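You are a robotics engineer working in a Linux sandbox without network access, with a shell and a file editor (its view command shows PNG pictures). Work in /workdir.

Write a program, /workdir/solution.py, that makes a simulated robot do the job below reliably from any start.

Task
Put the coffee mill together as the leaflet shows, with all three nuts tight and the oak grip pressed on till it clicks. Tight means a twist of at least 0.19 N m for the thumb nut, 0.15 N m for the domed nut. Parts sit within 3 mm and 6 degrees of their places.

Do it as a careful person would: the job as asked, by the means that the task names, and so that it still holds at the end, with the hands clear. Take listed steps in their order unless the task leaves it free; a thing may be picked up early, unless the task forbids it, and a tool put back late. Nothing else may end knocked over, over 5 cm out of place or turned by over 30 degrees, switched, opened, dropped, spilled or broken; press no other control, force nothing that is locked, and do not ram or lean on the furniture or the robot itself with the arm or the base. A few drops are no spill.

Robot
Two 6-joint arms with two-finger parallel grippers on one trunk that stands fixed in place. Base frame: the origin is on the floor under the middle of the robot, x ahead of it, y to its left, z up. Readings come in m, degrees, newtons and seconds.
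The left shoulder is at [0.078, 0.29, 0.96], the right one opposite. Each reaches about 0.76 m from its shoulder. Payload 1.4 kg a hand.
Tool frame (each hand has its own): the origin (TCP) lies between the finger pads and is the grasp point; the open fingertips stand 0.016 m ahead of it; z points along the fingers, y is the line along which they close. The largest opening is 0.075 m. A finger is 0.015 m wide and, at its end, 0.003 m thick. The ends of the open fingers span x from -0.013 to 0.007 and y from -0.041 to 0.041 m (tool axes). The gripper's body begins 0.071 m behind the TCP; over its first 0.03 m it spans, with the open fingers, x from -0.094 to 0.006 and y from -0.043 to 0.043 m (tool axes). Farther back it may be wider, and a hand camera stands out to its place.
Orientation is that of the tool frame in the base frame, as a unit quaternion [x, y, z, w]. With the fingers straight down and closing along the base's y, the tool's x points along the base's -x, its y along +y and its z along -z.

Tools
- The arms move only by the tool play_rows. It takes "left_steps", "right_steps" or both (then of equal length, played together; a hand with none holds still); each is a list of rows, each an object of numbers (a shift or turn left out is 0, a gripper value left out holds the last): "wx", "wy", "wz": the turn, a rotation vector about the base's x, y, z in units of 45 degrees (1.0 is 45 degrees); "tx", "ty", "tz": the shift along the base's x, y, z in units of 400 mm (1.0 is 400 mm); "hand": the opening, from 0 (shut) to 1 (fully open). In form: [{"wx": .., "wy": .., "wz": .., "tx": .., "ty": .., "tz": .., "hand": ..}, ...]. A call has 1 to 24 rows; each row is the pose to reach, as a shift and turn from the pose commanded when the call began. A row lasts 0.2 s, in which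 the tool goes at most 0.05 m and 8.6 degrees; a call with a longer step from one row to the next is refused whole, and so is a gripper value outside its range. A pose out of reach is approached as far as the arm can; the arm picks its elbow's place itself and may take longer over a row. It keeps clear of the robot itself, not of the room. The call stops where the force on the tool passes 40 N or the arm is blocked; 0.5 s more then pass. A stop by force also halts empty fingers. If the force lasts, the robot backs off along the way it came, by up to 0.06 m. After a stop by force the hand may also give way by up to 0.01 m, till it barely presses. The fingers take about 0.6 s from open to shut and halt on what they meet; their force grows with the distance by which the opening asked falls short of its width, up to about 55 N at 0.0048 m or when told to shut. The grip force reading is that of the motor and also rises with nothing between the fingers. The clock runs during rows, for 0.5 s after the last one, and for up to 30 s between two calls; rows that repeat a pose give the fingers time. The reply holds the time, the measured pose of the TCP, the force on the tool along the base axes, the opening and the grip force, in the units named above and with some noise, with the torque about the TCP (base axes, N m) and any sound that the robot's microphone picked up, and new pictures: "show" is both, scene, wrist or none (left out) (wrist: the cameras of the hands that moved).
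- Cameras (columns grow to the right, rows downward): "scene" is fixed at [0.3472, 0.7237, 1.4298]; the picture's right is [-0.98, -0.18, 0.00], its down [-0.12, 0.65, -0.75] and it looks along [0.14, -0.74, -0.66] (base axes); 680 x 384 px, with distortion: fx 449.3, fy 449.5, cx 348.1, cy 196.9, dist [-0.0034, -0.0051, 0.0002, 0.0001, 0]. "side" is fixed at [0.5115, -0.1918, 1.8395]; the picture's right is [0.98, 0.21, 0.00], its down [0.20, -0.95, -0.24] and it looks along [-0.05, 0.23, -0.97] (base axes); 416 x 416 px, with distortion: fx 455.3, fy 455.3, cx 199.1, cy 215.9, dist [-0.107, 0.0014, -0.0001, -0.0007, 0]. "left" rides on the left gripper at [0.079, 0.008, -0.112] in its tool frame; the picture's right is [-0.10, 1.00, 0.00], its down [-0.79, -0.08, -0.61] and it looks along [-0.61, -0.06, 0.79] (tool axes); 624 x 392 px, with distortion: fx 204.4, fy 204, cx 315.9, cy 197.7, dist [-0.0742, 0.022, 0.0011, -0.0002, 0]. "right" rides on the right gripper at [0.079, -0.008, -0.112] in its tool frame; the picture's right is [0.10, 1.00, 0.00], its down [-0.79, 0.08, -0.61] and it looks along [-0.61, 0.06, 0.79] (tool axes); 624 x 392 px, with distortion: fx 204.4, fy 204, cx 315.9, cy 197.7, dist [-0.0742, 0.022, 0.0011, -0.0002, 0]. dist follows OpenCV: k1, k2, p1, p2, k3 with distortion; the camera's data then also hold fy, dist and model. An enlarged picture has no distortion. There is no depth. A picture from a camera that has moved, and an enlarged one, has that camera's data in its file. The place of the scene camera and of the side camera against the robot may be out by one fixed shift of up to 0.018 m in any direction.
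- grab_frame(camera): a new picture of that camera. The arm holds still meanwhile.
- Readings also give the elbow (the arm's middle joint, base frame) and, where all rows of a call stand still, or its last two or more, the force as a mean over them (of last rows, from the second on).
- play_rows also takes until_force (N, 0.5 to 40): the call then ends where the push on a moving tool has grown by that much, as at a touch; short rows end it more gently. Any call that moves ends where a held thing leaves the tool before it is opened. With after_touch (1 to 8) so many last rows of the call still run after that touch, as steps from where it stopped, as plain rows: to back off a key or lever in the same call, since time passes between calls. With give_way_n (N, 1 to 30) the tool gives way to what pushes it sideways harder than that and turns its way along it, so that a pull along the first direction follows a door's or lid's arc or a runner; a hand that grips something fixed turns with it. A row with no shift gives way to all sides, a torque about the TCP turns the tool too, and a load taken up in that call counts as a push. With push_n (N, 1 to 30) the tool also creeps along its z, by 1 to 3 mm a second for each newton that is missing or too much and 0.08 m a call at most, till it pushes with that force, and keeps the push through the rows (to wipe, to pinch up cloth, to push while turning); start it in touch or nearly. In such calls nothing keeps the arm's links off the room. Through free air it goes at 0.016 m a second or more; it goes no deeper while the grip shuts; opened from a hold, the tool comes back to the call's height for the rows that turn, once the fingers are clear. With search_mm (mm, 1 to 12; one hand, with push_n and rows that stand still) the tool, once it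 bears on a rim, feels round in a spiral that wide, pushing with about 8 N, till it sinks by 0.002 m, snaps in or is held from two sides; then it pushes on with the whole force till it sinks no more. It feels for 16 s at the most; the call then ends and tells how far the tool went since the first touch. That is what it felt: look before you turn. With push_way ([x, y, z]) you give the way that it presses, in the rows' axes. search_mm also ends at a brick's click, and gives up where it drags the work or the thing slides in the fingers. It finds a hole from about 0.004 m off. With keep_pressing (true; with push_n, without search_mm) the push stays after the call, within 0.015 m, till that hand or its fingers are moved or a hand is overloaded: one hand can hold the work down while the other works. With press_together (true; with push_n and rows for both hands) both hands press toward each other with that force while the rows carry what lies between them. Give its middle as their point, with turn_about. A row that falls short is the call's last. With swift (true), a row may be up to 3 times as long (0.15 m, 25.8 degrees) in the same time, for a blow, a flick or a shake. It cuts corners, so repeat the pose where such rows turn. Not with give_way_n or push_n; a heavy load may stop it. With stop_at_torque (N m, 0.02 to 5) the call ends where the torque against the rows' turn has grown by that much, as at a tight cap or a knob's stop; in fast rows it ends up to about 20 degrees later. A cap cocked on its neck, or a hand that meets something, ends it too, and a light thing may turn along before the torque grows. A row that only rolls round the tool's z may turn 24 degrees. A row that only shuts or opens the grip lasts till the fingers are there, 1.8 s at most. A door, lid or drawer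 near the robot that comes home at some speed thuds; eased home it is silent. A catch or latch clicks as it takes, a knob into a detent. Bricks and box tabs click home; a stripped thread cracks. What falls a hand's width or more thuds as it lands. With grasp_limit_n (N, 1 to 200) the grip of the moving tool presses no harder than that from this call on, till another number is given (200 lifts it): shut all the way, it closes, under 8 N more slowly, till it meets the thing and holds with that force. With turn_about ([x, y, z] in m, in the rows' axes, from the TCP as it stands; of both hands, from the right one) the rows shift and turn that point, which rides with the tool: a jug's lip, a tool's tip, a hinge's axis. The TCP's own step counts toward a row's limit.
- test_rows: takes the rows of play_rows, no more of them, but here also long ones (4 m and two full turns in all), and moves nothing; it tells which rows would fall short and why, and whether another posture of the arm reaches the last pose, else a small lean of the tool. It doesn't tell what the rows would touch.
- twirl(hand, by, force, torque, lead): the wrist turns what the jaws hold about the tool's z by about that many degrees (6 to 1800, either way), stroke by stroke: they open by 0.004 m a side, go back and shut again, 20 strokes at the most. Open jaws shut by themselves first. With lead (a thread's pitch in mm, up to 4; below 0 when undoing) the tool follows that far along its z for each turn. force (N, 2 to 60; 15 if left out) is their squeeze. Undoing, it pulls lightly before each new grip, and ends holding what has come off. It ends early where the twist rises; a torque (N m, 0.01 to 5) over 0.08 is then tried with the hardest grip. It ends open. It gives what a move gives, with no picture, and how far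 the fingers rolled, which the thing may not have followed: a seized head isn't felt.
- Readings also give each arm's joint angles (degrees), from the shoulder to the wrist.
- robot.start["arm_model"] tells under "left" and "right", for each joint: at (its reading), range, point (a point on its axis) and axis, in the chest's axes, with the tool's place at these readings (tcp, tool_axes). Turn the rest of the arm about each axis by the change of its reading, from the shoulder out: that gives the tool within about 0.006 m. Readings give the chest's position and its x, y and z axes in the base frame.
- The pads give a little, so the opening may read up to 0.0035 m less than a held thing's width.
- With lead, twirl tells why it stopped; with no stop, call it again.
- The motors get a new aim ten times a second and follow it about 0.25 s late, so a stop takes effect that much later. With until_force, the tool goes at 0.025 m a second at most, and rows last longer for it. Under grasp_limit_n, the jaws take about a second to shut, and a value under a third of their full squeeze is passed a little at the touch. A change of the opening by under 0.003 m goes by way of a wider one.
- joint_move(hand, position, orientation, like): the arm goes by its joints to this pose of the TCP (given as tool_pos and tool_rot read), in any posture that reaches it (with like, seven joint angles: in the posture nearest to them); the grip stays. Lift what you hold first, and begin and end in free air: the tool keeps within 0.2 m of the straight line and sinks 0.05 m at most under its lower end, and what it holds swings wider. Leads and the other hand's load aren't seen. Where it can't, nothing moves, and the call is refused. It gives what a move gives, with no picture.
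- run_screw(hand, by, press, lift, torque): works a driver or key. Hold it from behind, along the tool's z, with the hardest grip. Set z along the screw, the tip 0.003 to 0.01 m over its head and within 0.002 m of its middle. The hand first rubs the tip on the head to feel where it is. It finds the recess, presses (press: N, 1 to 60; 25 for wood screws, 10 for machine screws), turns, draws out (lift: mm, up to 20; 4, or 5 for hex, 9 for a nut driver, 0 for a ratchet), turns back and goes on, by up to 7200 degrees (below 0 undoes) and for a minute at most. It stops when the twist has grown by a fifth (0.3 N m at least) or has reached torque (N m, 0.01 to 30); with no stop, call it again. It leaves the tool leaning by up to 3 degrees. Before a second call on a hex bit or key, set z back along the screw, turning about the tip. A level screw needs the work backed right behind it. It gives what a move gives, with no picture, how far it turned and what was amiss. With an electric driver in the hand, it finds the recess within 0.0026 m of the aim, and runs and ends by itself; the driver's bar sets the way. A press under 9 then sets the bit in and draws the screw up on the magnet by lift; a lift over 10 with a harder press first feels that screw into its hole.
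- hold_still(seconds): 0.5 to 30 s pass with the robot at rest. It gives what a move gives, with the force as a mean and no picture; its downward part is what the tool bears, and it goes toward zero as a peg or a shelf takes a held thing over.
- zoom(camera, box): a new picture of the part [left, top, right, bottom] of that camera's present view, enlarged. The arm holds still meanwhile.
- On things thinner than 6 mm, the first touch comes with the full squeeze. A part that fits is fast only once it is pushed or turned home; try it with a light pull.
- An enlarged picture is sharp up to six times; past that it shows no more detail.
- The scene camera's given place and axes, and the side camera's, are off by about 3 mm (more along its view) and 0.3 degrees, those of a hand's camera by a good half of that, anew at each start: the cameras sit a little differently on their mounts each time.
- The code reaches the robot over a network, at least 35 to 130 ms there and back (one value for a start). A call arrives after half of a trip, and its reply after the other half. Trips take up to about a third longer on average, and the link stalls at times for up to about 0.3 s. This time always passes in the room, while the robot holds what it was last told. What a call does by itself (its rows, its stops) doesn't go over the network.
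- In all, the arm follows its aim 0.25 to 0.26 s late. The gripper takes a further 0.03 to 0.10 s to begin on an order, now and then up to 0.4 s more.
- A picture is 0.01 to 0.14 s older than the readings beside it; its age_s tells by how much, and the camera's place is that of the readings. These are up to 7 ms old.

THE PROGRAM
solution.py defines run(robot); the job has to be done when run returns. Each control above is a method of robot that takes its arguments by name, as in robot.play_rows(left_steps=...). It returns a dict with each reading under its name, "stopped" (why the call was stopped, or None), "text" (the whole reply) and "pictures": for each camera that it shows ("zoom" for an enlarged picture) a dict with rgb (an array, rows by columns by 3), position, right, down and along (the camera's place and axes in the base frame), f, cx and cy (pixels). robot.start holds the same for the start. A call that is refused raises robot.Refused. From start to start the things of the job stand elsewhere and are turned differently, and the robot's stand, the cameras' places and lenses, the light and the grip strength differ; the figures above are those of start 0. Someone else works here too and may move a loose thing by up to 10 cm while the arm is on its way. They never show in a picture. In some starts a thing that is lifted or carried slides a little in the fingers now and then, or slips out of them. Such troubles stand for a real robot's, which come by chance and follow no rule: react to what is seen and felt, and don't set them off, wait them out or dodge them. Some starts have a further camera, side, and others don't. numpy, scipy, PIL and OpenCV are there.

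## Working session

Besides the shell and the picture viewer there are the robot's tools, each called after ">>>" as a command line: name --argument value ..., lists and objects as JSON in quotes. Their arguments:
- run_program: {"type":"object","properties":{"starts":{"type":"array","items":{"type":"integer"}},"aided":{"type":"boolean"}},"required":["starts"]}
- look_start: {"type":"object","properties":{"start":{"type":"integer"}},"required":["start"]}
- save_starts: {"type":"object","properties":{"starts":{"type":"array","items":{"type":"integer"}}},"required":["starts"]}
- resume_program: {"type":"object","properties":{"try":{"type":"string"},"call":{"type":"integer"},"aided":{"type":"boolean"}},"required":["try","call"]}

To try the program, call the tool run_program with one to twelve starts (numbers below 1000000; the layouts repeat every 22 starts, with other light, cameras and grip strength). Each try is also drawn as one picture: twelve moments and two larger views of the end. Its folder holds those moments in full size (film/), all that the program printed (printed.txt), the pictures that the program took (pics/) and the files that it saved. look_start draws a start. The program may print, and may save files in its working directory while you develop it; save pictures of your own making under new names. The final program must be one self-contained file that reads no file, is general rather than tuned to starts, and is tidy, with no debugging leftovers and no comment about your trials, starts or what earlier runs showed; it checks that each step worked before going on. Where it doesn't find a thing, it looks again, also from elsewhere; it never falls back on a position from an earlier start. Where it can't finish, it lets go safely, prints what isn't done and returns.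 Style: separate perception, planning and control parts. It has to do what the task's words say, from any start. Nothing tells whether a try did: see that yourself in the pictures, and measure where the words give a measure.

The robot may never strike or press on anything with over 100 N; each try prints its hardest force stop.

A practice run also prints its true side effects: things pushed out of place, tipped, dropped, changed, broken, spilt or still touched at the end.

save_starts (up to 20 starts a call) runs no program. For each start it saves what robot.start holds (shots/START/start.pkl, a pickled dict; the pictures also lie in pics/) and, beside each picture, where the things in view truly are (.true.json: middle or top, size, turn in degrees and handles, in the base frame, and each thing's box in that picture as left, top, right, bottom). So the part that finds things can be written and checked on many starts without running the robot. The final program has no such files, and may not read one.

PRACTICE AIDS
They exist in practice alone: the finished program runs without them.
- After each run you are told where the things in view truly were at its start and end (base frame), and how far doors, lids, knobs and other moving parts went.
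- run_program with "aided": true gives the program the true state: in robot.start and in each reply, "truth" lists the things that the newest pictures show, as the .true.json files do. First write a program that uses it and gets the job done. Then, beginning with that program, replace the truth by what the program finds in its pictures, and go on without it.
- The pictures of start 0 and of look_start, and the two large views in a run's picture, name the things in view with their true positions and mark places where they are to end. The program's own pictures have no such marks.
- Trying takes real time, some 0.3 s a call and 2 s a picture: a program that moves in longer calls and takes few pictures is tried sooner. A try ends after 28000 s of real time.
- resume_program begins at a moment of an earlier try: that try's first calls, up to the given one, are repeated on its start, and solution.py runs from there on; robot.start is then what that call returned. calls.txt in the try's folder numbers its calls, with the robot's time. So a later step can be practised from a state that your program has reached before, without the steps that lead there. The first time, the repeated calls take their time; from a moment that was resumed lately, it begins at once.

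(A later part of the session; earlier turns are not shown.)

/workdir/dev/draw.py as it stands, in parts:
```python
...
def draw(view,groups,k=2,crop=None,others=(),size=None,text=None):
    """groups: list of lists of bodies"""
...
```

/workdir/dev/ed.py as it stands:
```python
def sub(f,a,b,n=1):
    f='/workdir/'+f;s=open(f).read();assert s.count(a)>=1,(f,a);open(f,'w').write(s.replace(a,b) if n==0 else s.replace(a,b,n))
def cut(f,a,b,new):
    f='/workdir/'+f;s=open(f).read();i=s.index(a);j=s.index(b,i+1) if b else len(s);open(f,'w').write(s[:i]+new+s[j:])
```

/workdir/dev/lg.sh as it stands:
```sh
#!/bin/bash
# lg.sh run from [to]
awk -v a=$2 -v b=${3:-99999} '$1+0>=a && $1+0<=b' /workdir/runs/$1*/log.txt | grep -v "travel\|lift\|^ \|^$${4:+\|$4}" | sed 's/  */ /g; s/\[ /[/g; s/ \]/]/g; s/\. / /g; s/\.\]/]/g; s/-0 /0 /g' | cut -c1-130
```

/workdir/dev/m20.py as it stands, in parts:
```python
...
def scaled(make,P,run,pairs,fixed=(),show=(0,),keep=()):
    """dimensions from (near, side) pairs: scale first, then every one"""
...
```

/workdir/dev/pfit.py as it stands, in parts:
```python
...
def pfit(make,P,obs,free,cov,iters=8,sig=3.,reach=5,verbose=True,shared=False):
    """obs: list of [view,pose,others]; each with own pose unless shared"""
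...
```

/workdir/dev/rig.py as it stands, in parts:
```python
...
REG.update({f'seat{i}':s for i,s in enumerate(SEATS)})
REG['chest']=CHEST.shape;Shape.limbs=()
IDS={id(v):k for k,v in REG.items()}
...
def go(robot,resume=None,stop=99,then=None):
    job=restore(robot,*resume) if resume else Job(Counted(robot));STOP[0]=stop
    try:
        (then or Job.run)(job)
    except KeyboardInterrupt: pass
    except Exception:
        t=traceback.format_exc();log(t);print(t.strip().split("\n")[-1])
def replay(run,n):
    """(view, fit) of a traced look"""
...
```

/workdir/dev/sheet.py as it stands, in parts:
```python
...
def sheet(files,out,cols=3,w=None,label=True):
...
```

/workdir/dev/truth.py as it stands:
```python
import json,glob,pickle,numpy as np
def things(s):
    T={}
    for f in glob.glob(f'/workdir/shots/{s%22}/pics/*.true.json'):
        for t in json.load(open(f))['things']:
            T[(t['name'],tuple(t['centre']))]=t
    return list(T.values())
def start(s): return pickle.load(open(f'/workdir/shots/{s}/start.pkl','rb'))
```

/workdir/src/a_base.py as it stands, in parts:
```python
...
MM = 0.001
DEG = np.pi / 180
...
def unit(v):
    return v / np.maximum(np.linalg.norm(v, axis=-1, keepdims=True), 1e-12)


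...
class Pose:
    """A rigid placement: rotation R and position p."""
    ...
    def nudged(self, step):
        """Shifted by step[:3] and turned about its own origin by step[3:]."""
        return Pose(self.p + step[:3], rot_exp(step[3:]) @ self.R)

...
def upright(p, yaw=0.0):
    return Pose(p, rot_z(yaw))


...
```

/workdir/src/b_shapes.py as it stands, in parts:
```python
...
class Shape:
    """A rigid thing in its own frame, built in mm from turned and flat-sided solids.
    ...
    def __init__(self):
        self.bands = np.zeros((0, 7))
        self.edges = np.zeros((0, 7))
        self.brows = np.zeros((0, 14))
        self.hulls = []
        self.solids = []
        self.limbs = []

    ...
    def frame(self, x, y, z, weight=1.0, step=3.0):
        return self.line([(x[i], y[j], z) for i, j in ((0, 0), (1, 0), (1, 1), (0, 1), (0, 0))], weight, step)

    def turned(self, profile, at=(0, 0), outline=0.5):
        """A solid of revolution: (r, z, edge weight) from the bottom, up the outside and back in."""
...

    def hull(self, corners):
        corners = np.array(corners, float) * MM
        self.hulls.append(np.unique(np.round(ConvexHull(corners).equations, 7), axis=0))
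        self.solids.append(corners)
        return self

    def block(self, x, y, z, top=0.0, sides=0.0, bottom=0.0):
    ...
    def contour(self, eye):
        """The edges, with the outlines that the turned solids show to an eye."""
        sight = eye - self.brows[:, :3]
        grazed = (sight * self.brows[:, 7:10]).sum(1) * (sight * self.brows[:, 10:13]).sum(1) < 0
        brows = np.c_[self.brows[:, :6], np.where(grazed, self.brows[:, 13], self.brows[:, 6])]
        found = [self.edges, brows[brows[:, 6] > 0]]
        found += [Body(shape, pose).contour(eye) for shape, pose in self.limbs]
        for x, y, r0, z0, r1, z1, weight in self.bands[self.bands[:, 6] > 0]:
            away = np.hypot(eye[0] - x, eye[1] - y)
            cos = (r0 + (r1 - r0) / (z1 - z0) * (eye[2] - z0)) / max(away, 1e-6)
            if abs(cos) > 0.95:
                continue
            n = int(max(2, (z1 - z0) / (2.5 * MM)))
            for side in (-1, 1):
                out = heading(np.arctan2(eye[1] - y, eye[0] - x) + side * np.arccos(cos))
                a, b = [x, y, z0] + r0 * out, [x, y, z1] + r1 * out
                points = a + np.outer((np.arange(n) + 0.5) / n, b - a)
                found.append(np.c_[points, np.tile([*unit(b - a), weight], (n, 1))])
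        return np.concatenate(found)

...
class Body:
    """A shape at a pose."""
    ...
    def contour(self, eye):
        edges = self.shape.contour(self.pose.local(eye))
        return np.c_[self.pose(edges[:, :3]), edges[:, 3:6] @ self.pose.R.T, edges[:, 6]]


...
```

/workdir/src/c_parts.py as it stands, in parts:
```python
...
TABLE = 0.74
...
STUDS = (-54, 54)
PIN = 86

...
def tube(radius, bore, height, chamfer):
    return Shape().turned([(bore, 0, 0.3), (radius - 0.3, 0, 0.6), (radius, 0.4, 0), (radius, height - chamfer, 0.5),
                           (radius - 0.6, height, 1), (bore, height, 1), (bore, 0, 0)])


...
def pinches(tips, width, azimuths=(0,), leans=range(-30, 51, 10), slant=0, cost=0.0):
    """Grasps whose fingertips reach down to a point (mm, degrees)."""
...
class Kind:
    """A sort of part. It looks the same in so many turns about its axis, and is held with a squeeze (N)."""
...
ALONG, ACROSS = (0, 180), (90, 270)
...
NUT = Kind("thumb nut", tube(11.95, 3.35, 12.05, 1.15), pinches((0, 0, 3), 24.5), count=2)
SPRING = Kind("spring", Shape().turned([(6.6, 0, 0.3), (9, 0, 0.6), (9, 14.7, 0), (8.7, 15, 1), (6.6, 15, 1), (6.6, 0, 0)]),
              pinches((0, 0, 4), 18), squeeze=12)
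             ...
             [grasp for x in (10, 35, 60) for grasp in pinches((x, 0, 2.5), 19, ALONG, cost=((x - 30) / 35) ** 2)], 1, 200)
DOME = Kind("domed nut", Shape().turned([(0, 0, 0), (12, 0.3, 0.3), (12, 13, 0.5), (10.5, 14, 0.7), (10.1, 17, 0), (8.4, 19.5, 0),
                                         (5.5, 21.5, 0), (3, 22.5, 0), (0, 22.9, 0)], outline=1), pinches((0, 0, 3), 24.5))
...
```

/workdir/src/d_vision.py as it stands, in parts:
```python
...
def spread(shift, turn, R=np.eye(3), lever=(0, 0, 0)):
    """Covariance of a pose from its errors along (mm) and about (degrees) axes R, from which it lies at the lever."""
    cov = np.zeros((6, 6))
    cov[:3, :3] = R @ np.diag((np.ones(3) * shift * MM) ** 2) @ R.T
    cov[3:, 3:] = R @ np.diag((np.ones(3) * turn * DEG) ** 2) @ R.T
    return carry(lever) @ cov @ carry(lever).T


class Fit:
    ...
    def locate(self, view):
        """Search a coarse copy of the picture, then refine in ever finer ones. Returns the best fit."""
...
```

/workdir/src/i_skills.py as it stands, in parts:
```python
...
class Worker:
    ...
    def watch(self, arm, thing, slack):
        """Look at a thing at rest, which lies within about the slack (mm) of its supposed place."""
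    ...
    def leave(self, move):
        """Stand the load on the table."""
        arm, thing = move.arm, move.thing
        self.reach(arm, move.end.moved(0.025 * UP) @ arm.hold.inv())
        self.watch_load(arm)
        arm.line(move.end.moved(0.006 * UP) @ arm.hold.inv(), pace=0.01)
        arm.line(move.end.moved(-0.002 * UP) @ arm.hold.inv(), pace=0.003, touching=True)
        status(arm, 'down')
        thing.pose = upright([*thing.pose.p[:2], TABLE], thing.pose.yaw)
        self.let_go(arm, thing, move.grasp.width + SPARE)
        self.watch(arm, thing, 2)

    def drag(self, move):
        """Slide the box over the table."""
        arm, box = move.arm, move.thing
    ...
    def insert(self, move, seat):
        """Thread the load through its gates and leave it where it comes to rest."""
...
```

View /workdir/dev/v.png

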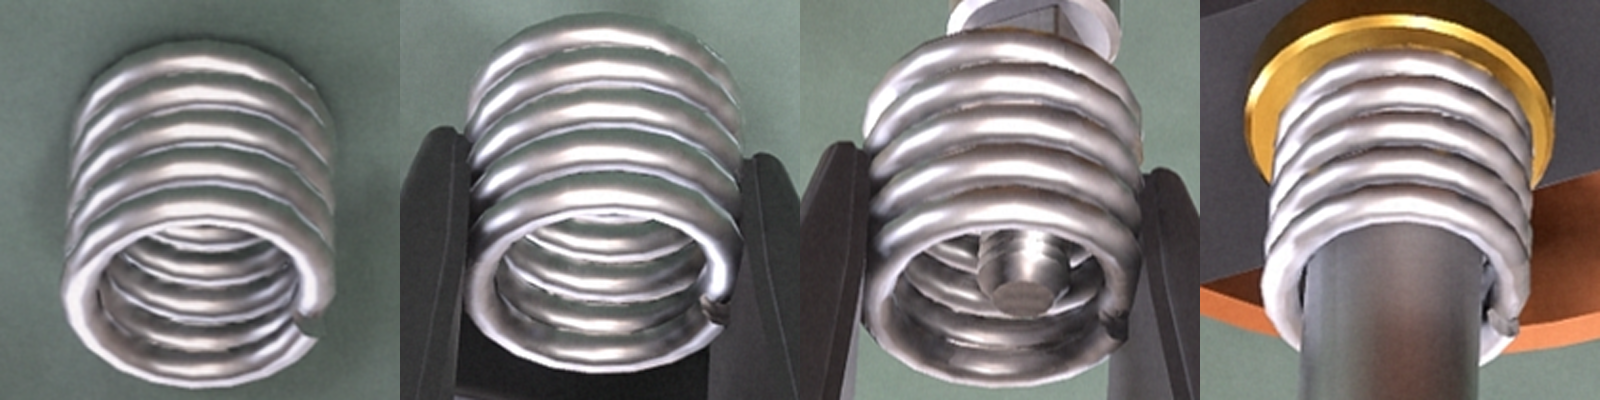

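```bash
cd /workdir; python - <<'E'
import sys;sys.path.insert(0,'dev')
from ed import *
sub('src/b_shapes.py','''        self.brows = np.zeros((0, 14))
''','''        self.brows = np.zeros((0, 14))
        self.wires = np.zeros((0, 7))
''')
sub('src/b_shapes.py','''    def hull(self''','''    def coil(self, radius, wire, height, turns):
        """A helix of round wire. A thin sleeve along it stands for what its turns hide."""
        a = np.linspace(0, 2 * np.pi * turns, 120)
        points = np.c_[radius * np.cos(a), radius * np.sin(a), np.linspace(wire, height - wire, len(a))] * MM
        self.wires = np.c_[points, unit(np.gradient(points, axis=0)), 0 * a + wire * MM]
        self.turned([(radius, 2 * wire, 0), (radius, height - 2 * wire, 0)], outline=0)
        self.solids[-1] = Shape().turned([(radius + wire, 0, 0), (radius + wire, height, 0)]).corners
        return self

    def hull(self''')
sub('src/b_shapes.py','''        found += [Body(shape, pose).contour(eye) for shape, pose in self.limbs]
''','''        found += [Body(shape, pose).contour(eye) for shape, pose in self.limbs]
        middle, along, wire = np.hsplit(self.wires, [3, 6])
        found += [np.c_[middle + k * wire * unit(np.cross(along, eye - middle)), along, 0 * wire + 0.6] for k in (-1, 1)]
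''')
sub('dev/rig.py',"Shape.limbs=()","Shape.limbs=();Shape.wires=np.zeros((0,7))")
E
cat > dev/m22.py <<'E'
from m20 import *
def coil(p): return Shape().coil(p['R'],p['w'],p['z'],p['n'])
ims=[];obs=[]
P=dict(R=7.7,w=1.3,z=15.5,n=4.5)
for n in (738,742,759,772):
    v,f=replay('030',n)[-1];best=None
    for N in (4.5,5,-4.5,-5):
      for yaw in range(0,360,30):
        g=Fit([Body(coil({**P,'n':N}),f.pose@upright((0,0,0),yaw*DEG))],spread(1.5,[1,1,20]),f.others).locate(v)
        if best is None or g.quality>best[0]: best=g.quality,N,yaw,g
    print(best[:3]);obs.append([v,best[3].pose,f.others]);P['n']=best[1]
Q=pfit(coil,P,obs,['w','z','n'],spread(1,[1,1,30]),iters=10,reach=6,sig=.5)
for o in obs: ims.append(draw(o[0],[[Body(coil(Q),o[1])]],2,20,others=o[2],size=(400,400)))
sheet(ims,'/workdir/dev/v.png',4)
E
cd dev; python m22.py
```

```text
(0.7182634121107919, 5, 120)
(0.6954795219665917, -5, 270)
(0.6777602945884372, -5, 180)
(0.7610752209786148, 4.5, 180)
Q [0.58 0.58 0.5  0.73]
w=1.26(0.01) z=15.35(0.13) n=4.48(0.04)
```

View /workdir/dev/v.png

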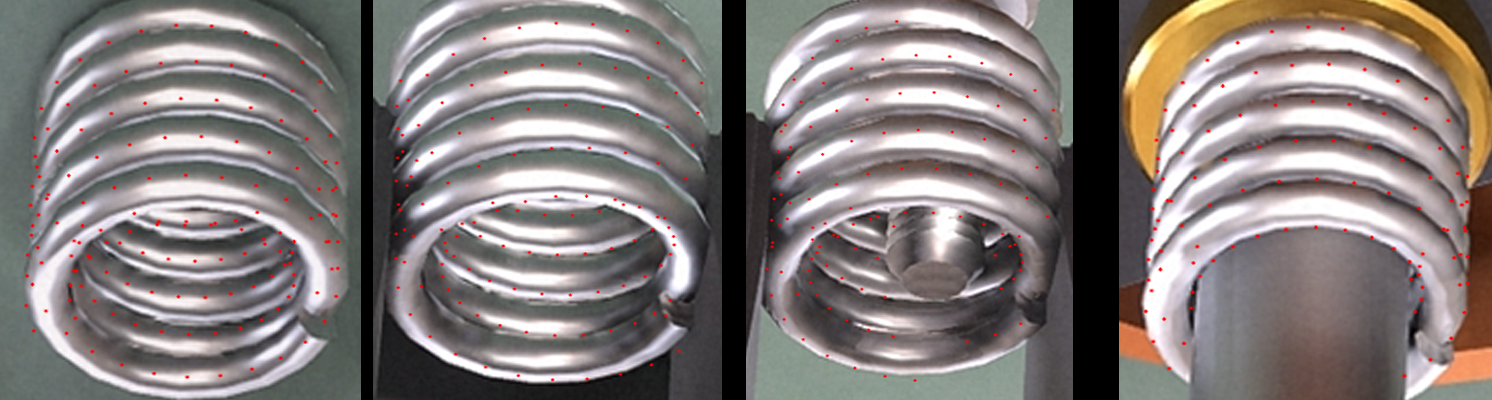

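```bash
cd /workdir; python - <<'E'
import sys;sys.path.insert(0,'dev')
from ed import *
sub('src/b_shapes.py','''        self.wires = np.zeros((0, 7))
''','')
cut('src/b_shapes.py','    def coil(','    def hull(self','')
cut('src/b_shapes.py','        middle, along, wire =','        for x, y, r0, z0, r1, z1, weight in','')
E
cat > dev/m22.py <<'E'
from m20 import *
def spring(p):
    r,w,z=p['r'],p['w'],p['z']
    return Shape().turned([(r-w,p['zb'],0),(r-.3*w,p['zb']+.3*w,1),(r,p['zb']+w,0),(r,z-w,0),(r-.3*w,z-.3*w,0),(r-w,z,0),(p['h'],z-.3*w,1),(r-2*w,z-w,0),(r-2*w,p['zb']+w,0),(r-w,p['zb'],0)],outline=1)
def wheel(p): return Shape().turned([(p['h'],0,.3),(p['rb'],0,.6),(p['r'],p['zb'],0),(p['r'],p['zt'],.5),(p['rt'],p['z'],1),(p['h'],p['z'],1),(p['h'],0,0)])
if __name__=='__main__':
  ims=scaled(spring,dict(r=9,w=1.3,z=15,zb=0,h=6.8),'030',[(745,747),(759,760),(772,773)],show=(0,1,2),keep=('r',),fixed=('zb','w'))
  ims+=scaled(wheel,dict(h=6.3,rb=19.7,r=20,zb=.4,zt=11.2,rt=19.4,z=12),'030',[(785,787),(802,803)],show=(0,),keep=('r',))
  ims+=scaled(wheel,dict(h=6.3,rb=12.5,r=12.8,zb=.4,zt=9.4,rt=12.2,z=10),'030',[(817,819),(831,832)],show=(0,),keep=('r',))
  sheet(ims,'/workdir/dev/v.png',5)
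E
cd dev; python m22.py
```

```text
scale 0.965 q 0.72 Q [0.69 0.73]
r=8.64(0.04) z=14.61(0.07) h=6.60(0.05)
scale 0.965 q 0.78 Q [0.67 0.79]
r=8.74(0.04) z=14.56(0.08) h=6.66(0.05)
scale 0.985 q 0.84 Q [0.76 0.65]
r=8.87(0.03) z=14.87(0.12) h=6.88(0.06)
scale 1.020 q 0.76 Q [0.82 0.73]
h=6.46(0.02) rb=20.39(0.07) r=20.50(0.04) zb=0.11(0.40) zt=11.18(0.11) rt=19.85(0.02) z=12.04(0.09)
scale 1.020 q 0.71 Q [0.76 0.71]
h=6.46(0.04) rb=20.20(0.12) r=20.44(0.03) zb=0.53(0.25) zt=11.29(0.16) rt=19.79(0.02) z=12.15(0.15)
scale 1.020 q 0.85 Q [0.77 0.81]
h=6.45(0.02) rb=13.08(0.05) r=13.08(0.04) zb=0.42(1.00) zt=9.65(0.09) rt=12.56(0.03) z=10.14(0.08)
scale 1.020 q 0.69 Q [0.78 0.56]
h=6.54(0.05) rb=13.04(0.07) r=13.08(0.03) zb=0.44(0.94) zt=9.59(0.11) rt=12.57(0.03) z=10.13(0.10)
```

View /workdir/dev/v.png

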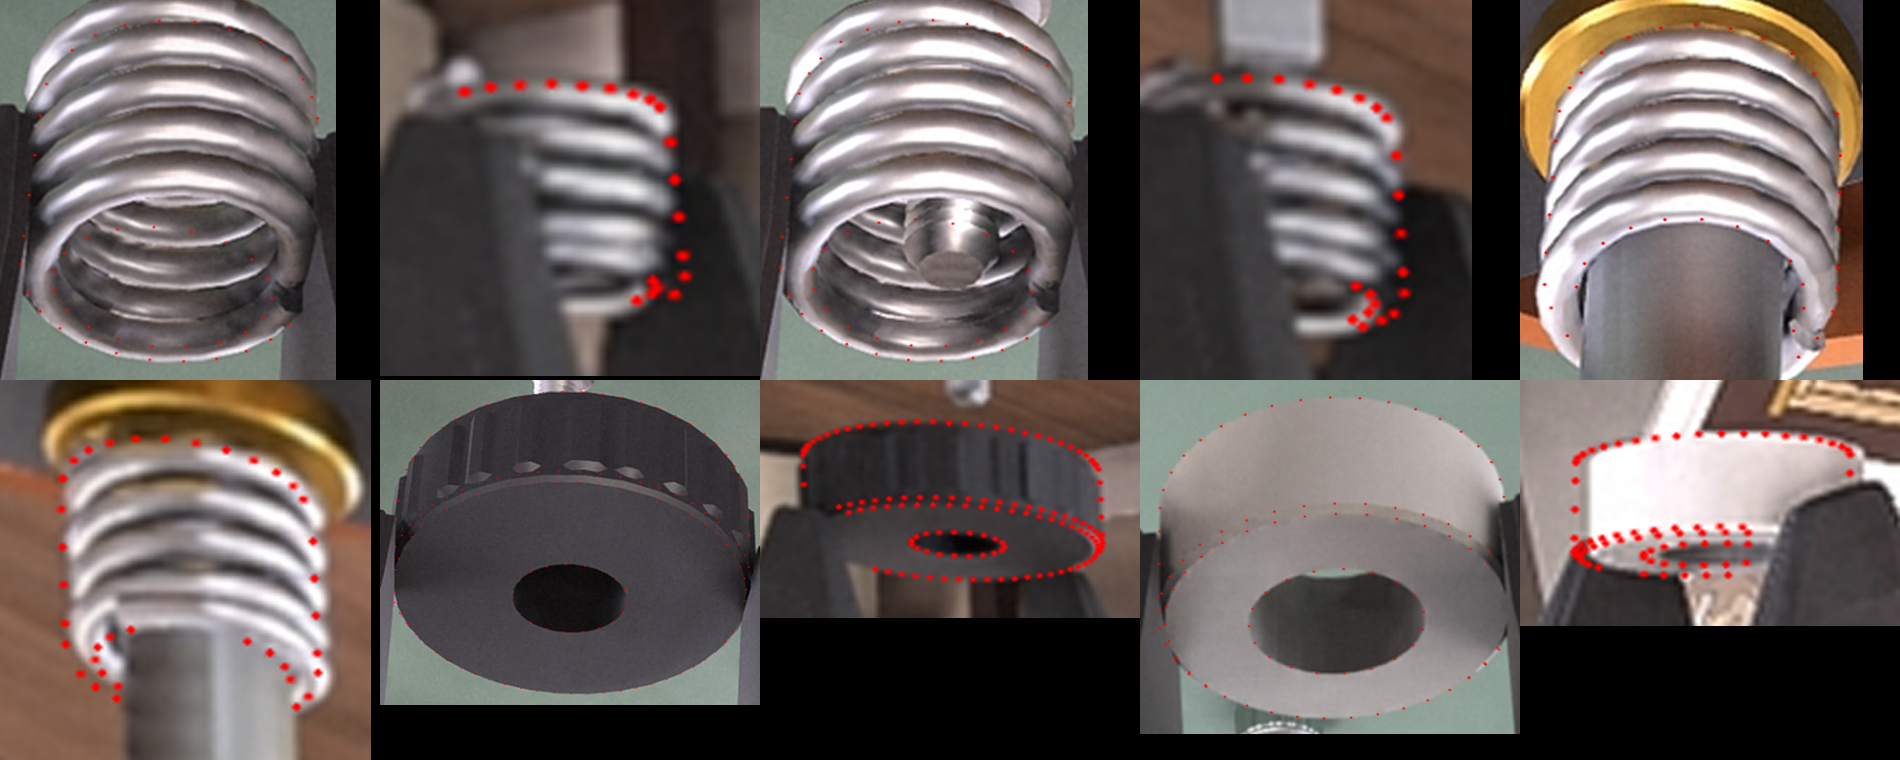

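```bash
cd /workdir/dev; cat > m23.py <<'E'
from m22 import *
ims=[]
P=dict(r=8.9,w=1.3,z=16,zb=0,h=6.8)
obs=[]
for n in (736,738,772):
    v,f=replay('030',n)[-1];g=Fit([Body(spring(P),f.pose)],spread(1.5,.3),f.others).locate(v);obs.append([v,g.pose,f.others])
    o=[obs[-1]];Q=pfit(spring,P,o,['z','h'],spread(1,.3),iters=10,reach=6,sig=1);ims.append(draw(v,[[Body(spring(Q),o[0][1])]],2,30,others=f.others,size=(380,380)))
for a,b in [(742,0),(745,747),(759,760)]:
    v,f=replay('030',a)[-1]
    for tilt in (-12,-8,-4,0,4,8,12):
        R=v.pose.R[:,0];T=Pose(f.pose(SPRING.shape.centre)).nudged(np.r_[0,0,0,R*tilt*DEG])@Pose(-SPRING.shape.centre)
        g=Fit([Body(spring(P),T)],spread(2,.5),f.others).locate(v);print(tilt,'%.2f'%g.quality,end='; ')
        if tilt==0: ims.append(draw(v,[g.bodies],2,30,others=f.others,size=(380,380)))
    print()
sheet(ims,'/workdir/dev/v.png',3)
E
python m23.py
```

```text
Q [0.77]
z=16.03(0.11) h=6.80(0.04)
Q [0.69]
z=15.96(0.11) h=6.80(0.04)
Q [0.78]
z=16.01(0.27) h=6.88(0.05)
-12 0.73; -8 0.65; -4 0.62; 0 0.72; 4 0.66; 8 0.73; 12 0.74; 
-12 0.64; -8 0.60; -4 0.61; 0 0.65; 4 0.58; 8 0.61; 12 0.58; 
-12 0.69; -8 0.62; -4 0.67; 0 0.69; 4 0.54; 8 0.67; 12 0.62; 
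```

View /workdir/dev/v.png

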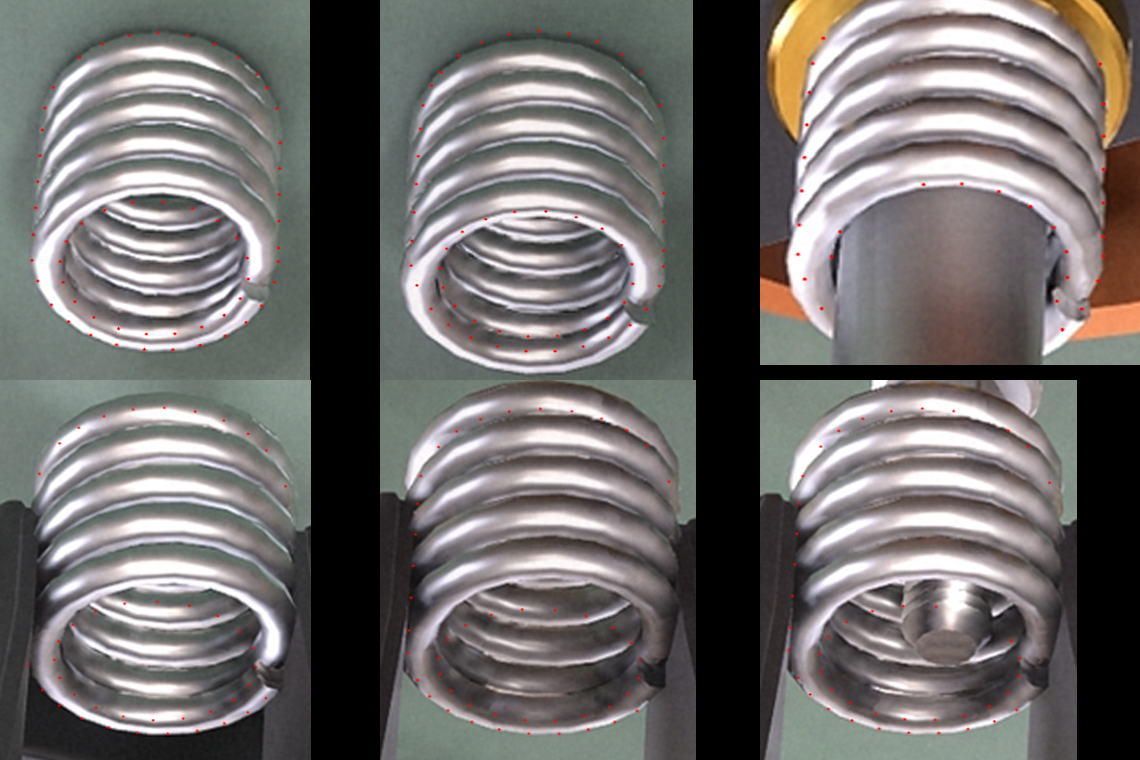

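```bash
cd /workdir/dev; python - <<'E'
import truth
for t in truth.things(20):
    if any(k in str(t.get('name')) for k in ('crank','dome','grip','spring','wheel','collar')): print(t.get('name'),t.get('size'))
E
cat > m24.py <<'E'
from m22 import *
def crank(p):
    return (Shape().block((-p['a'],p['b']),(-p['w'],p['w']),(0,p['z']),1,.3,.7).frame((-p['s'],p['s']),(-p['s'],p['s']),p['z'],1,1.5)
      .turned([(p['r'],p['z'],.3),(p['r'],p['z1']-1,0),(p['rt'],p['z1'],1),(0,p['z1'],0)],(p['x'],0),1))
C=dict(a=11,b=96,w=9.5,z=11.7,s=4.1,r=3.9,z1=34,rt=2.6,x=86)
if __name__=='__main__':
  obs=[];ims=[]
  for n in (835,837,841,844,849):
    v,f=replay('030',n)[-1];obs.append([v,f.pose,f.others])
  Q=pfit(crank,C,obs,[k for k in C if k!='w'],spread(3,1.5),iters=12,reach=8,sig=2)
  for o in obs: print(o[1].p/MM,o[1].tilt/DEG);ims.append(draw(o[0],[[Body(crank(Q),o[1])]],2,30,others=o[2],size=(380,480)))
  sheet(ims,'/workdir/dev/v.png',5)
E
python m24.py
```

```text
coil spring [0.018, 0.018, 0.016]
grind wheel [0.042, 0.04, 0.012]
nylon collar [0.026, 0.025, 0.01]
iron crank [0.108, 0.019, 0.034]
domed nut [0.025, 0.024, 0.023]
oak grip [0.027, 0.026, 0.037]
Q [0.8  0.78 0.71 0.73 0.76]
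a=11.04(0.06) b=98.21(0.60) z=11.50(0.07) s=4.31(0.03) r=4.08(0.03) z1=34.75(0.11) rt=2.65(0.05) x=86.60(0.49)
[522.98  40.82 735.53] 0.312185925406502
[522.31  38.44 735.59] 0.32957858062868073
[516.83  41.97 755.17] 2.092652413878505
[417.68 322.71 770.57] 2.7197157473641687
[413.41 324.95 735.54] 0.20066440638231894
```

View /workdir/dev/v.png

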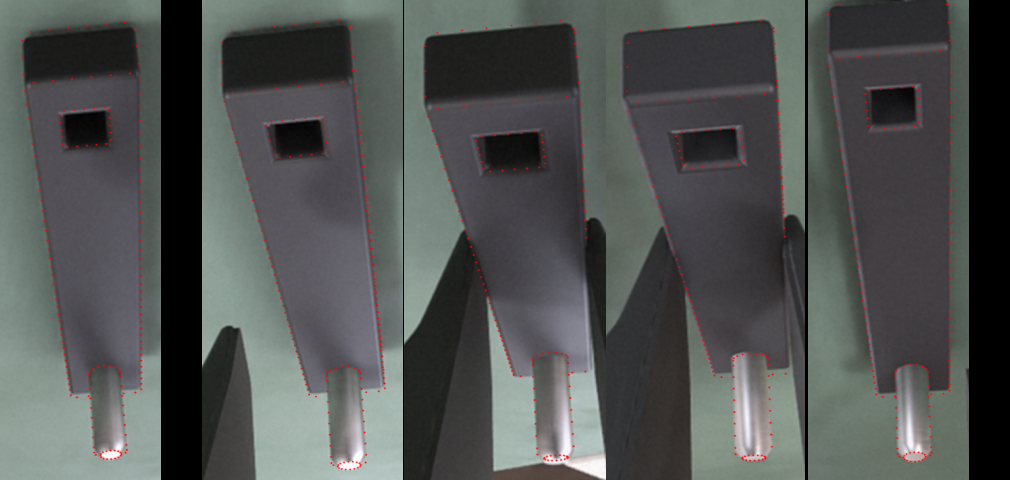

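```bash
cd /workdir; python - <<'E'
import sys;sys.path.insert(0,'dev')
from ed import *
cut('src/c_parts.py','SPRING = Kind','DOME = Kind','''SPRING = Kind("spring", Shape().turned([(7.6, 0, 0), (8.5, 0.4, 0.5), (8.9, 1.3, 0), (8.9, 14.7, 0), (8.5, 15.6, 0), (7.6, 16, 0),
                                        (6.8, 15.6, 0.3), (6.3, 14.7, 0), (6.3, 1.3, 0), (7.6, 0, 0)], outline=1),
              pinches((0, 0, 7), 18), squeeze=15)
WHEEL = Kind("grind wheel", tube(20.47, 6.46, 12.1, 0.85), pinches((0, 0, 3), 41))
COLLAR = Kind("collar", tube(13.07, 6.47, 10.1, 0.5), pinches((0, 0, 2.5), 26))
CRANK = Kind("crank", Shape().block((-10.75, 94), (-9.25, 9.25), (0, 11.4), 1, 0.3, 0.7).frame((-4.1, 4.1), (-4.1, 4.1), 11.4, 1, 1.5)
             .turned([(3.95, 11.4, 0.3), (3.95, 32.9, 0), (2.6, 33.9, 1), (0, 33.9, 0)], (PIN, 0), 1),
             [grasp for x in (15, 35, 60) for grasp in pinches((x, 0, 2.5), 19, ALONG, cost=((x - 30) / 35) ** 2)], 1, 200)
''')
sub('src/c_parts.py','PIN = 86','PIN = 84.5')
sub('src/i_skills.py','''        self.watch(arm, thing, 2)

''','''        self.watch(arm, thing, 2)
        thing.pose = upright([*thing.pose.p[:2], TABLE], thing.pose.yaw)

''')
E
cat > solution.py <<'E'
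import sys; sys.path[:0]=['/workdir/dev','/workdir/src']
from rig import *
def run(robot): go(robot,('030_start20',832),stop=17)
E
```

```text
(no output)
```

>>> resume_program --try "030_start20" --call 832

```text
start 20: the program ran to its end; ended at 1523 s after 281 calls; force stops 0; side effects: none; picture: runs/031_start20/film.png
truly, at the start (base frame, m): mill box middle [0.423, 0.115, 0.816], turned 133.0 degrees; grounds drawer middle [0.219, 0.134, 0.763], turned -50.0 degrees; ring burr middle [0.291, 0.419, 0.75], turned -33.0 degrees; burr spindle middle [0.65, 0.047, 0.82], turned -60.0 degrees; copper hopper middle [0.398, 0.303, 0.76], turned 36.0 degrees; iron bridge middle [0.589, -0.122, 0.748], turned 6.0 degrees; coil spring middle [0.473, -0.04, 0.748], turned 107.0 degrees; grind wheel middle [0.436, -0.14, 0.746], turned -122.0 degrees; nylon collar middle [0.579, 0.134, 0.745], turned -78.0 degrees; iron crank middle [0.529, 0.002, 0.757], turned -72.0 degrees; long brass spacer middle [0.416, -0.066, 0.761], turned -115.0 degrees; long brass spacer middle [0.478, -0.165, 0.761], turned -149.0 degrees; domed nut middle [0.5, -0.214, 0.751], turned 127.0 degrees; oak grip middle [0.499, 0.245, 0.758], turned 123.0 degrees; thumb nut middle [0.287, 0.056, 0.746], turned 80.0 degrees; thumb nut middle [0.342, -0.07, 0.746], turned -106.0 degrees
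truly, at the end (base frame, m): mill box middle [0.281, 0.087, 0.816], turned 178.0 degrees; grounds drawer middle [0.281, 0.106, 0.777], turned 178.0 degrees; ring burr middle [0.28, 0.085, 0.828], turned -3.0 degrees; burr spindle middle [0.281, 0.084, 0.874], turned 9.0 degrees; copper hopper middle [0.28, 0.085, 0.848], turned 13.0 degrees; iron bridge middle [0.281, 0.085, 0.878], turned -3.0 degrees; coil spring middle [0.282, 0.084, 0.894], turned 132.0 degrees; grind wheel middle [0.282, 0.084, 0.908], turned -88.0 degrees; nylon collar middle [0.282, 0.084, 0.919], turned -100.0 degrees; iron crank middle [0.294, 0.043, 0.941], turned -74.0 degrees; long brass spacer middle [0.334, 0.083, 0.849], turned -106.0 degrees; long brass spacer middle [0.226, 0.087, 0.849], turned -78.0 degrees; domed nut middle [0.282, 0.083, 0.947], turned -165.0 degrees; oak grip middle [0.176, 0.082, 0.753], turned 83.0 degrees; thumb nut middle [0.227, 0.087, 0.888], turned 77.0 degrees; thumb nut middle [0.335, 0.083, 0.888], turned -131.0 degrees
```

```bash
cd /workdir; dev/lg.sh 031 832 9999 'see box\|off \|grip:\|see domed'; ls runs/031*/*.pkl
```

```text
832 MOVE crank False 0.90 left [0.52 0.04 0.74] lean 30.00
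835 see crank q0.82 n125 d [4.1 0.7 -0.5 0.2 0 -0.2]
837 see crank q0.76 n140 d [-0.5 -2.6 -0.4 -0.1 -0.1 -0.3]
841 see crank q0.73 n106 d [0.1 -1.3 -1.4 -0.1 -0.5 0.1]
844 see crank q0.66 n107 d [-0.1 2.8 -1.8 0.9 0.3 -0]
846 down: t1100 short [1.3 -0.1 0.8 -0.2 0 0] F [0 0 1] open 18.4 
849 see crank q0.72 n129 d [-0.8 -3.8 -0.9 0 -0.1 -0.2]
849 MOVE crank True 0.36 left [0.41 0.33 0.74] lean 10.24
852 see crank q0.65 n157 d [0.1 5.4 -0.8 0.4 0.1 0.2]
854 see crank q0.67 n134 d [1 -1.3 -0.5 0 -0.1 -0.2]
858 see crank q0.78 n116 d [0 -0.1 -1 0.1 -0.1 -0]
861 see crank q0.77 n129 d [-0.9 0.3 0.5 0.3 0.5 0.1]
863 see both q0.67 n257 d [1.3 -0.4 -2.9 0.6 -0.2 0]
866 miss [0.97 0.28 1.92 -0.12 -0.18 0.21]
867 miss [-1.17 0.93 2.11 0.02 0.23 0.04]
868 miss [0.05 -0.36 2.18 -0.05 -0.25 -0.12]
869 gate -10.7 at [1.19 -1.77]: t1134 short [0.9 -1.2 2.4 -0.6 -0.4 0] F [0 -1 -2] open 18.4 
871 miss [1.31 -2.35 1.97 -0.24 -0.29 -0.05]
872 miss [-0.21 -0.47 1.95 0.17 -0.05 -0.04]
873 gate -8.4 at [-0.55 -0.28]: t1138 short [-0.4 0.3 0.3 -0.2 -0.1 -0] F [0 -1 -1] open 18.4 
874 home -2.9: t1139 short [-0.7 0.8 -0.1 0 0 0] F [0 -1 1] open 18.4 
878 see crank q0.60 n150 d [0.4 0.4 -0.3 -0.1 0.2 -0.4]
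879 see both q0.53 n282 d [1.1 0 -1.9 0.2 -0.5 0]
879 SEATED crank [-1.46 -0.46 -2.2 -0.13 0.33 -0.36]
879 CHECKPOINT 879 done 15 cpu 4
879 MOVE domed nut True 0.27 right [0.5 -0.21 0.74] lean 20.34
882 see domed nut q0.65 n73 d [0.8 0.9 0.9 -0.3 0 0.1]
884 see domed nut q0.62 n75 d [0.7 -1.4 0.4 0 0 0]
888 see domed nut q0.70 n75 d [-1.7 0.4 1 -0.5 -2.7 0.1]
891 see domed nut q0.62 n73 d [-0.1 -0.1 0 -0.4 0.8 -0]
893 see both q0.58 n109 d [2 3.9 -3.3 1.3 -0.3 -0]
896 miss [-0.71 1.71 0.24 0.47 -0.06 0.22]
897 miss [-0.93 0.33 2.45 0.11 -0.33 -0.11]
898 miss [-0.32 1.09 1.85 0.15 -0.65 0.22]
899 miss [-0.59 -0.34 1.62 -0.18 -0.6 -0.04]
900 miss [-0.6 -0.26 1.62 -0.17 -0.61 -0.04]
901 miss [0.29 -0.3 1.62 -0.14 -0.73 0.26]
902 gate -5.5 at [-1.24 -1.72]: t1173 short [-1.5 -1.2 -2.5 -0.4 0.3 0.1] F [1 1 0] open 24.0 
903 home -2.4: t1174 short [-1.4 -1.3 -0.6 -0.3 0.4 0.1] F [0 0 -0] open 24.0 
907 see domed nut q0.61 n73 d [-0.8 -0.9 0.8 1.2 0.6 0]
908 see both q0.66 n133 d [1.1 1.3 -1.8 -1 -0.3 0]
908 SEATED domed nut [-0.28 -0.46 4.11 -0.22 -0.31 0]
908 CHECKPOINT 908 done 15 cpu 7
908 HOVER left [56.44 -143.56]
912 see crank q0.53 n114 d [-1.2 -0.1 -0.3 -0.2 0.3 -0.7]
912 BRACE 0.14 [0.3 0 0.93] [-0.17 0.96 -0.24] [-0.83 -0.27 -0.49] [56.44 -143.56]
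917 braced: t1198 short [0 0 0 0 0 0] F [-1 0 0] open 0.0 
921 wound 200.9 twist -0.01: t1206 short [-0.8 0.7 0.3 0.1 -0.2 -0.1] F [1 0 0] open 24.0 
924 see domed nut q0.73 n62 d [0.2 -0.1 2.2 0 0 0]
927 wound 203.1 twist 0.02: t1219 short [-0.6 0.4 0.2 0 -0.2 -0.6] F [1 0 -0] open 23.6 
930 see domed nut q0.54 n71 d [0.5 -0.4 -1.9 0.1 0.1 -0]
933 wound 201.1 twist 0.02: t1232 short [0.7 1.1 0.2 -0.3 -0.4 -0.3] F [1 0 -0] open 24.4 
936 see domed nut q0.60 n71 d [0.2 -0.2 -1.1 0 0 -0]
939 wound 200.0 twist 0.04: t1245 short [-0.1 1 1.4 -0.5 -0.4 -0.5] F [0 0 -1] open 23.6 
942 see domed nut q0.60 n69 d [0 0 -0.2 0 0 -0]
945 wound 199.8 twist -0.01: t1257 short [0.1 0.4 2.4 -0.4 -0.3 -0.2] F [0 0 0] open 24.4 
948 see domed nut q0.59 n71 d [0.1 -0.1 -1.5 0 0 -0]
951 wound 198.3 twist 0.03: t1270 short [-0.2 0 0.7 -0.4 -0.4 -0.3] F [1 1 -1] open 23.6 
954 see domed nut q0.59 n69 d [0.1 0 -0.3 0 0 -0]
957 wound 198.0 twist 0.06: t1283 short [0.7 0 -0.2 -0.1 -0.1 -0.1] F [0 -1 0] open 24.4 
960 see domed nut q0.62 n71 d [0 0 -0.5 0 0 -0]
963 wound 197.5 twist 0.02: t1295 short [0 0 0 0 0 0] F [0 -1 0] open 23.6 stopped in row 17 (left hand): the torque grew by the a
966 see domed nut q0.62 n69 d [0 0 -0.3 0 0 -0]
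969 twist -0.01 lag -0.21 turned 3.00
970 twist 0.02 lag -0.32 turned 6.00
971 twist 0.05 lag -0.01 turned 9.00
972 twist 0.02 lag -0.31 turned 12.00
973 twist 0.03 lag -0.38 turned 15.00
974 twist 0.05 lag -0.42 turned 18.00
975 twist 0.01 lag -0.34 turned 21.00
976 twist 0.02 lag -0.13 turned 24.00
977 twist 0.02 lag -0.44 turned 27.00
978 twist 0.05 lag -0.29 turned 30.00
979 twist 0.01 lag -0.31 turned 33.00
980 twist 0.02 lag -0.52 turned 36.00
981 twist 0.03 lag -0.56 turned 39.00
982 twist 0.06 lag -0.54 turned 42.00
985 see domed nut q0.59 n67 d [-0.1 0 0 0 0 -0]
988 wound 197.2 twist 0.05: t1333 short [0.5 0.3 -0.8 -0.3 0.3 -0.6] F [1 -1 1] open 24.4 
991 see domed nut q0.58 n69 d [0 -0.1 -0.4 0 0 -0]
994 wound 196.8 twist 0.02: t1346 short [0 0.6 0.3 -0.1 0 -0.3] F [1 0 0] open 23.6 
997 see domed nut q0.59 n71 d [-0.1 0 -1.1 0 0 -0]
1000 wound 195.7 twist 0.01: t1361 short [0.5 1.4 -0.8 0.4 0 -0.4] F [1 -1 0] open 24.4 
1003 see domed nut q0.55 n68 d [0.2 -0.2 -0.6 0 0 0]
1006 wound 195.1 twist 0.07: t1376 short [0.3 1.6 0.5 -0.1 -0.3 -0.6] F [1 0 1] open 23.6 
1009 see domed nut q0.59 n62 d [0.1 -0.1 -0.4 0 0 0]
1012 wound 194.7 twist 0.0: t1388 short [0 0 0 0 0 0] F [0 0 -2] open 23.6 stopped in row 9 (left hand): the torque grew by the am
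1015 see domed nut q0.63 n65 d [0.3 -0.2 1.1 0 0.1 0]
1018 twist 0.05 lag -0.47 turned 3.00
1019 twist 0.10 lag -0.78 turned 6.00
1020 twist 0.08 lag -1.19 turned 9.00
1021 twist 0.09 lag -0.86 turned 12.00
1022 twist 0.08 lag -0.71 turned 15.00
1023 twist 0.08 lag -0.90 turned 18.00
1024 twist 0.13 lag -1.08 turned 21.00
1025 twist 0.13 lag -1.32 turned 22.00
1026 twist 0.12 lag -1.25 turned 23.00
1027 twist 0.11 lag -1.33 turned 26.00
1028 twist 0.14 lag -1.15 turned 29.00
1029 twist 0.12 lag -1.35 turned 30.00
1030 twist 0.16 lag -1.35 turned 33.00
1031 twist 0.16 lag -1.63 turned 34.00
1032 twist 0.16 lag -1.29 turned 35.00
1033 twist 0.16 lag -1.12 turned 36.00
1034 twist 0.12 lag -1.26 turned 37.00
1035 twist 0.15 lag -1.35 turned 40.00
1036 twist 0.14 lag -1.49 turned 41.00
1037 twist 0.19 lag -1.68 turned 42.00
1038 twist 0.16 lag -1.61 turned 43.00
1039 twist 0.15 lag -1.41 turned 44.00
1040 twist 0.14 lag -1.58 turned 45.00
1041 twist 0.21 lag -1.42 turned 46.00
1042 twist 0.12 lag -1.56 turned 47.00
1043 twist 0.18 lag -1.74 turned 50.00
1044 twist 0.17 lag -1.73 turned 51.00
1045 twist 0.17 lag -1.25 turned 52.00
1046 twist 0.19 lag -1.53 turned 53.00
1047 twist 0.20 lag -1.49 turned 54.00
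1048 twist 0.16 lag -1.48 turned 55.00
1049 twist 0.20 lag -1.32 turned 56.00
1050 twist 0.17 lag -1.75 turned 57.00
1051 twist 0.17 lag -1.35 turned 58.00
1052 twist 0.14 lag -1.27 turned 59.00
1053 twist 0.14 lag -1.27 turned 60.00
1054 twist 0.14 lag -1.25 turned 61.00
1055 twist 0.17 lag -1.63 turned 62.00
1056 twist 0.21 lag -1.52 turned 63.00
1057 twist 0.19 lag -1.54 turned 64.00
1058 twist 0.17 lag -1.50 turned 65.00
1059 twist 0.16 lag -1.51 turned 66.00
1060 twist 0.20 lag -1.58 turned 67.00
1061 twist 0.21 lag -1.73 turned 68.00
1062 twist 0.18 lag -1.83 turned 69.00
1063 twist 0.22 lag -1.80 turned 70.00
1064 twist 0.22 lag -1.91 turned 71.00
1065 twist 0.22 lag -2.00 turned 72.00
1066 twist 0.20 lag -1.98 turned 73.00
1067 twist 0.24 lag -1.87 turned 74.00
1068 twist 0.20 lag -1.86 turned 75.00
1069 twist 0.20 lag -1.92 turned 76.00
1070 twist 0.22 lag -1.79 turned 77.00
1071 twist 0.22 lag -2.00 turned 78.00
1072 twist 0.21 lag -1.82 turned 79.00
1073 twist 0.22 lag -1.88 turned 80.00
1074 twist 0.28 lag -2.08 turned 81.00
1075 twist 0.25 lag -2.03 turned 82.00
1076 twist 0.24 lag -1.87 turned 83.00
1077 twist 0.24 lag -2.00 turned 84.00
1078 twist 0.24 lag -1.83 turned 85.00
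1079 twist 0.32 lag -2.24 turned 86.00
1080 twist 0.37 lag -2.80 turned 87.00
1083 see domed nut q0.60 n65 d [0.1 -0.2 -0.1 0.1 0 0]
1083 TIGHT 195.61
1086 see crank q0.63 n111 d [1.8 -0.2 0 0.5 -0.9 0.2]
1086 CHECKPOINT 1086 done 16 cpu 15
1086 MOVE oak grip True 0.11 left [0.5 0.25 0.74] lean 10.20
1089 see oak grip q0.64 n71 d [2.9 0.2 -2.5 -0.1 0 -0]
1091 see oak grip q0.64 n70 d [0.8 0.6 -0.3 0 -0.1 0]
1097 see oak grip q0.71 n59 d [1.5 1 -0.8 0.4 0.3 0.1]
1100 see oak grip q0.62 n57 d [0.1 0.1 0 0.3 0 -0]
1102 see both q0.53 n94 d [-1.3 0.8 0.6 0.4 0.5 -0]
1105 miss [0.69 -0.1 -1.86 0.14 0.27 0.11]
1106 miss [-0.05 0.13 -1.86 0.03 0.67 -0.3]
1107 gate -6.7 at [0.02 0.41]: t1519 short [0.1 0.2 -1.3 0.2 0.1 0.2] F [0 0 -0] open 25.6 
1108 home -2.4: t1520 short [-0.5 1.1 -0.6 0.3 0.2 0.5] F [1 0 -0] open 25.6 
1112 see oak grip q0.09 n71 d [-0.4 0.3 0.3 0.9 0.3 0]
1113 SEATED oak grip [0.42 -0.32 6.5 -0.93 -0.3 -0]
1113 CHECKPOINT 1113 done 17 cpu 17
runs/031_start20/plays.pkl
runs/031_start20/state_1086.pkl
runs/031_start20/state_1113.pkl
runs/031_start20/state_879.pkl
runs/031_start20/state_908.pkl
```

```bash
cd /workdir/dev; cat > m25.py <<'E'
from m24 import *
def dome(p):
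    return Shape().turned([(0,0,0),(p['r'],0.3,.5),(p['r'],p['z1'],.5),(p['r2'],p['z2'],.7),(p['r3'],p['z3'],0),(p['r4'],p['z4'],0),(p['r5'],p['z5'],0),(3,p['z']-.45,0),(0,p['z'],0)],outline=1)
def grip(p):
    return Shape().turned([(0,0,0),(p['r0'],0,.7),(p['r1'],8.3,0),(p['r2'],16.6,0),(p['r3'],p['z3'],1),(p['r4'],p['z4'],0),(p['r5'],p['z5'],0),(0,p['z'],0)],outline=1)
C=dict(a=10.75,b=94,w=9.25,z=11.4,s=4.1,r=3.95,z1=33.9,rt=2.6,x=84.5)
if __name__=='__main__':
  ims=scaled(crank,C,'031',[(861,863),(878,879)],show=(0,1),keep=('w',))
  ims+=scaled(dome,dict(r=12,z1=13,r2=10.5,z2=14,r3=10.1,z3=17,r4=8.4,z4=19.5,r5=5.5,z5=21.5,z=22.9),'031',[(891,893),(907,908)],show=(0,1),keep=('r',))
  ims+=scaled(grip,dict(r0=10.4,r1=12,r2=13.5,r3=13.45,z3=24.2,r4=13.5,z4=30.2,r5=10.8,z5=35.7,z=36.5),'031',[(1100,1102)],show=(0,),keep=('r2',))
  sheet(ims,'/workdir/dev/v.png',5)
E
python m25.py
```

```text
scale 1.035 q 0.78 Q [0.77 0.79]
a=11.22(0.16) b=97.05(0.14) w=9.55(0.03) z=11.49(0.10) s=3.84(0.07) r=4.00(0.03) z1=35.32(0.14) rt=2.66(0.05) x=87.47(0.15)
scale 0.960 q 0.49 Q [0.67 0.5 ]
a=10.45(0.18) b=90.11(0.14) w=8.89(0.02) z=10.47(0.12) s=3.94(0.07) r=3.61(0.06) z1=32.36(0.18) rt=2.07(0.10) x=80.77(0.15)
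scale 1.030 q 0.76 Q [0.76 0.78]
r=12.39(0.03) z1=13.46(0.08) r2=11.10(0.03) z2=15.04(0.09) r3=10.18(0.28) z3=17.55(0.72) r4=9.22(0.10) z4=19.84(0.10) r5=5.44(0.76) z5=21.46(0.58) z=23.81(0.25)
scale 1.035 q 0.82 Q [0.74 0.84]
r=12.44(0.03) z1=13.54(0.11) r2=11.08(0.04) z2=14.91(0.12) r3=10.72(0.17) z3=16.90(0.46) r4=9.17(0.18) z4=19.79(0.23) r5=5.75(0.82) z5=22.21(0.52) z=23.71(1.00)
scale 0.990 q 0.83 Q [0.66 0.73]
r0=10.53(0.08) r1=12.10(0.06) r2=13.52(0.10) r3=13.36(0.08) z3=23.98(0.15) r4=13.31(0.11) z4=30.27(0.27) r5=10.69(0.12) z5=35.15(0.17) z=36.14(1.00)
```

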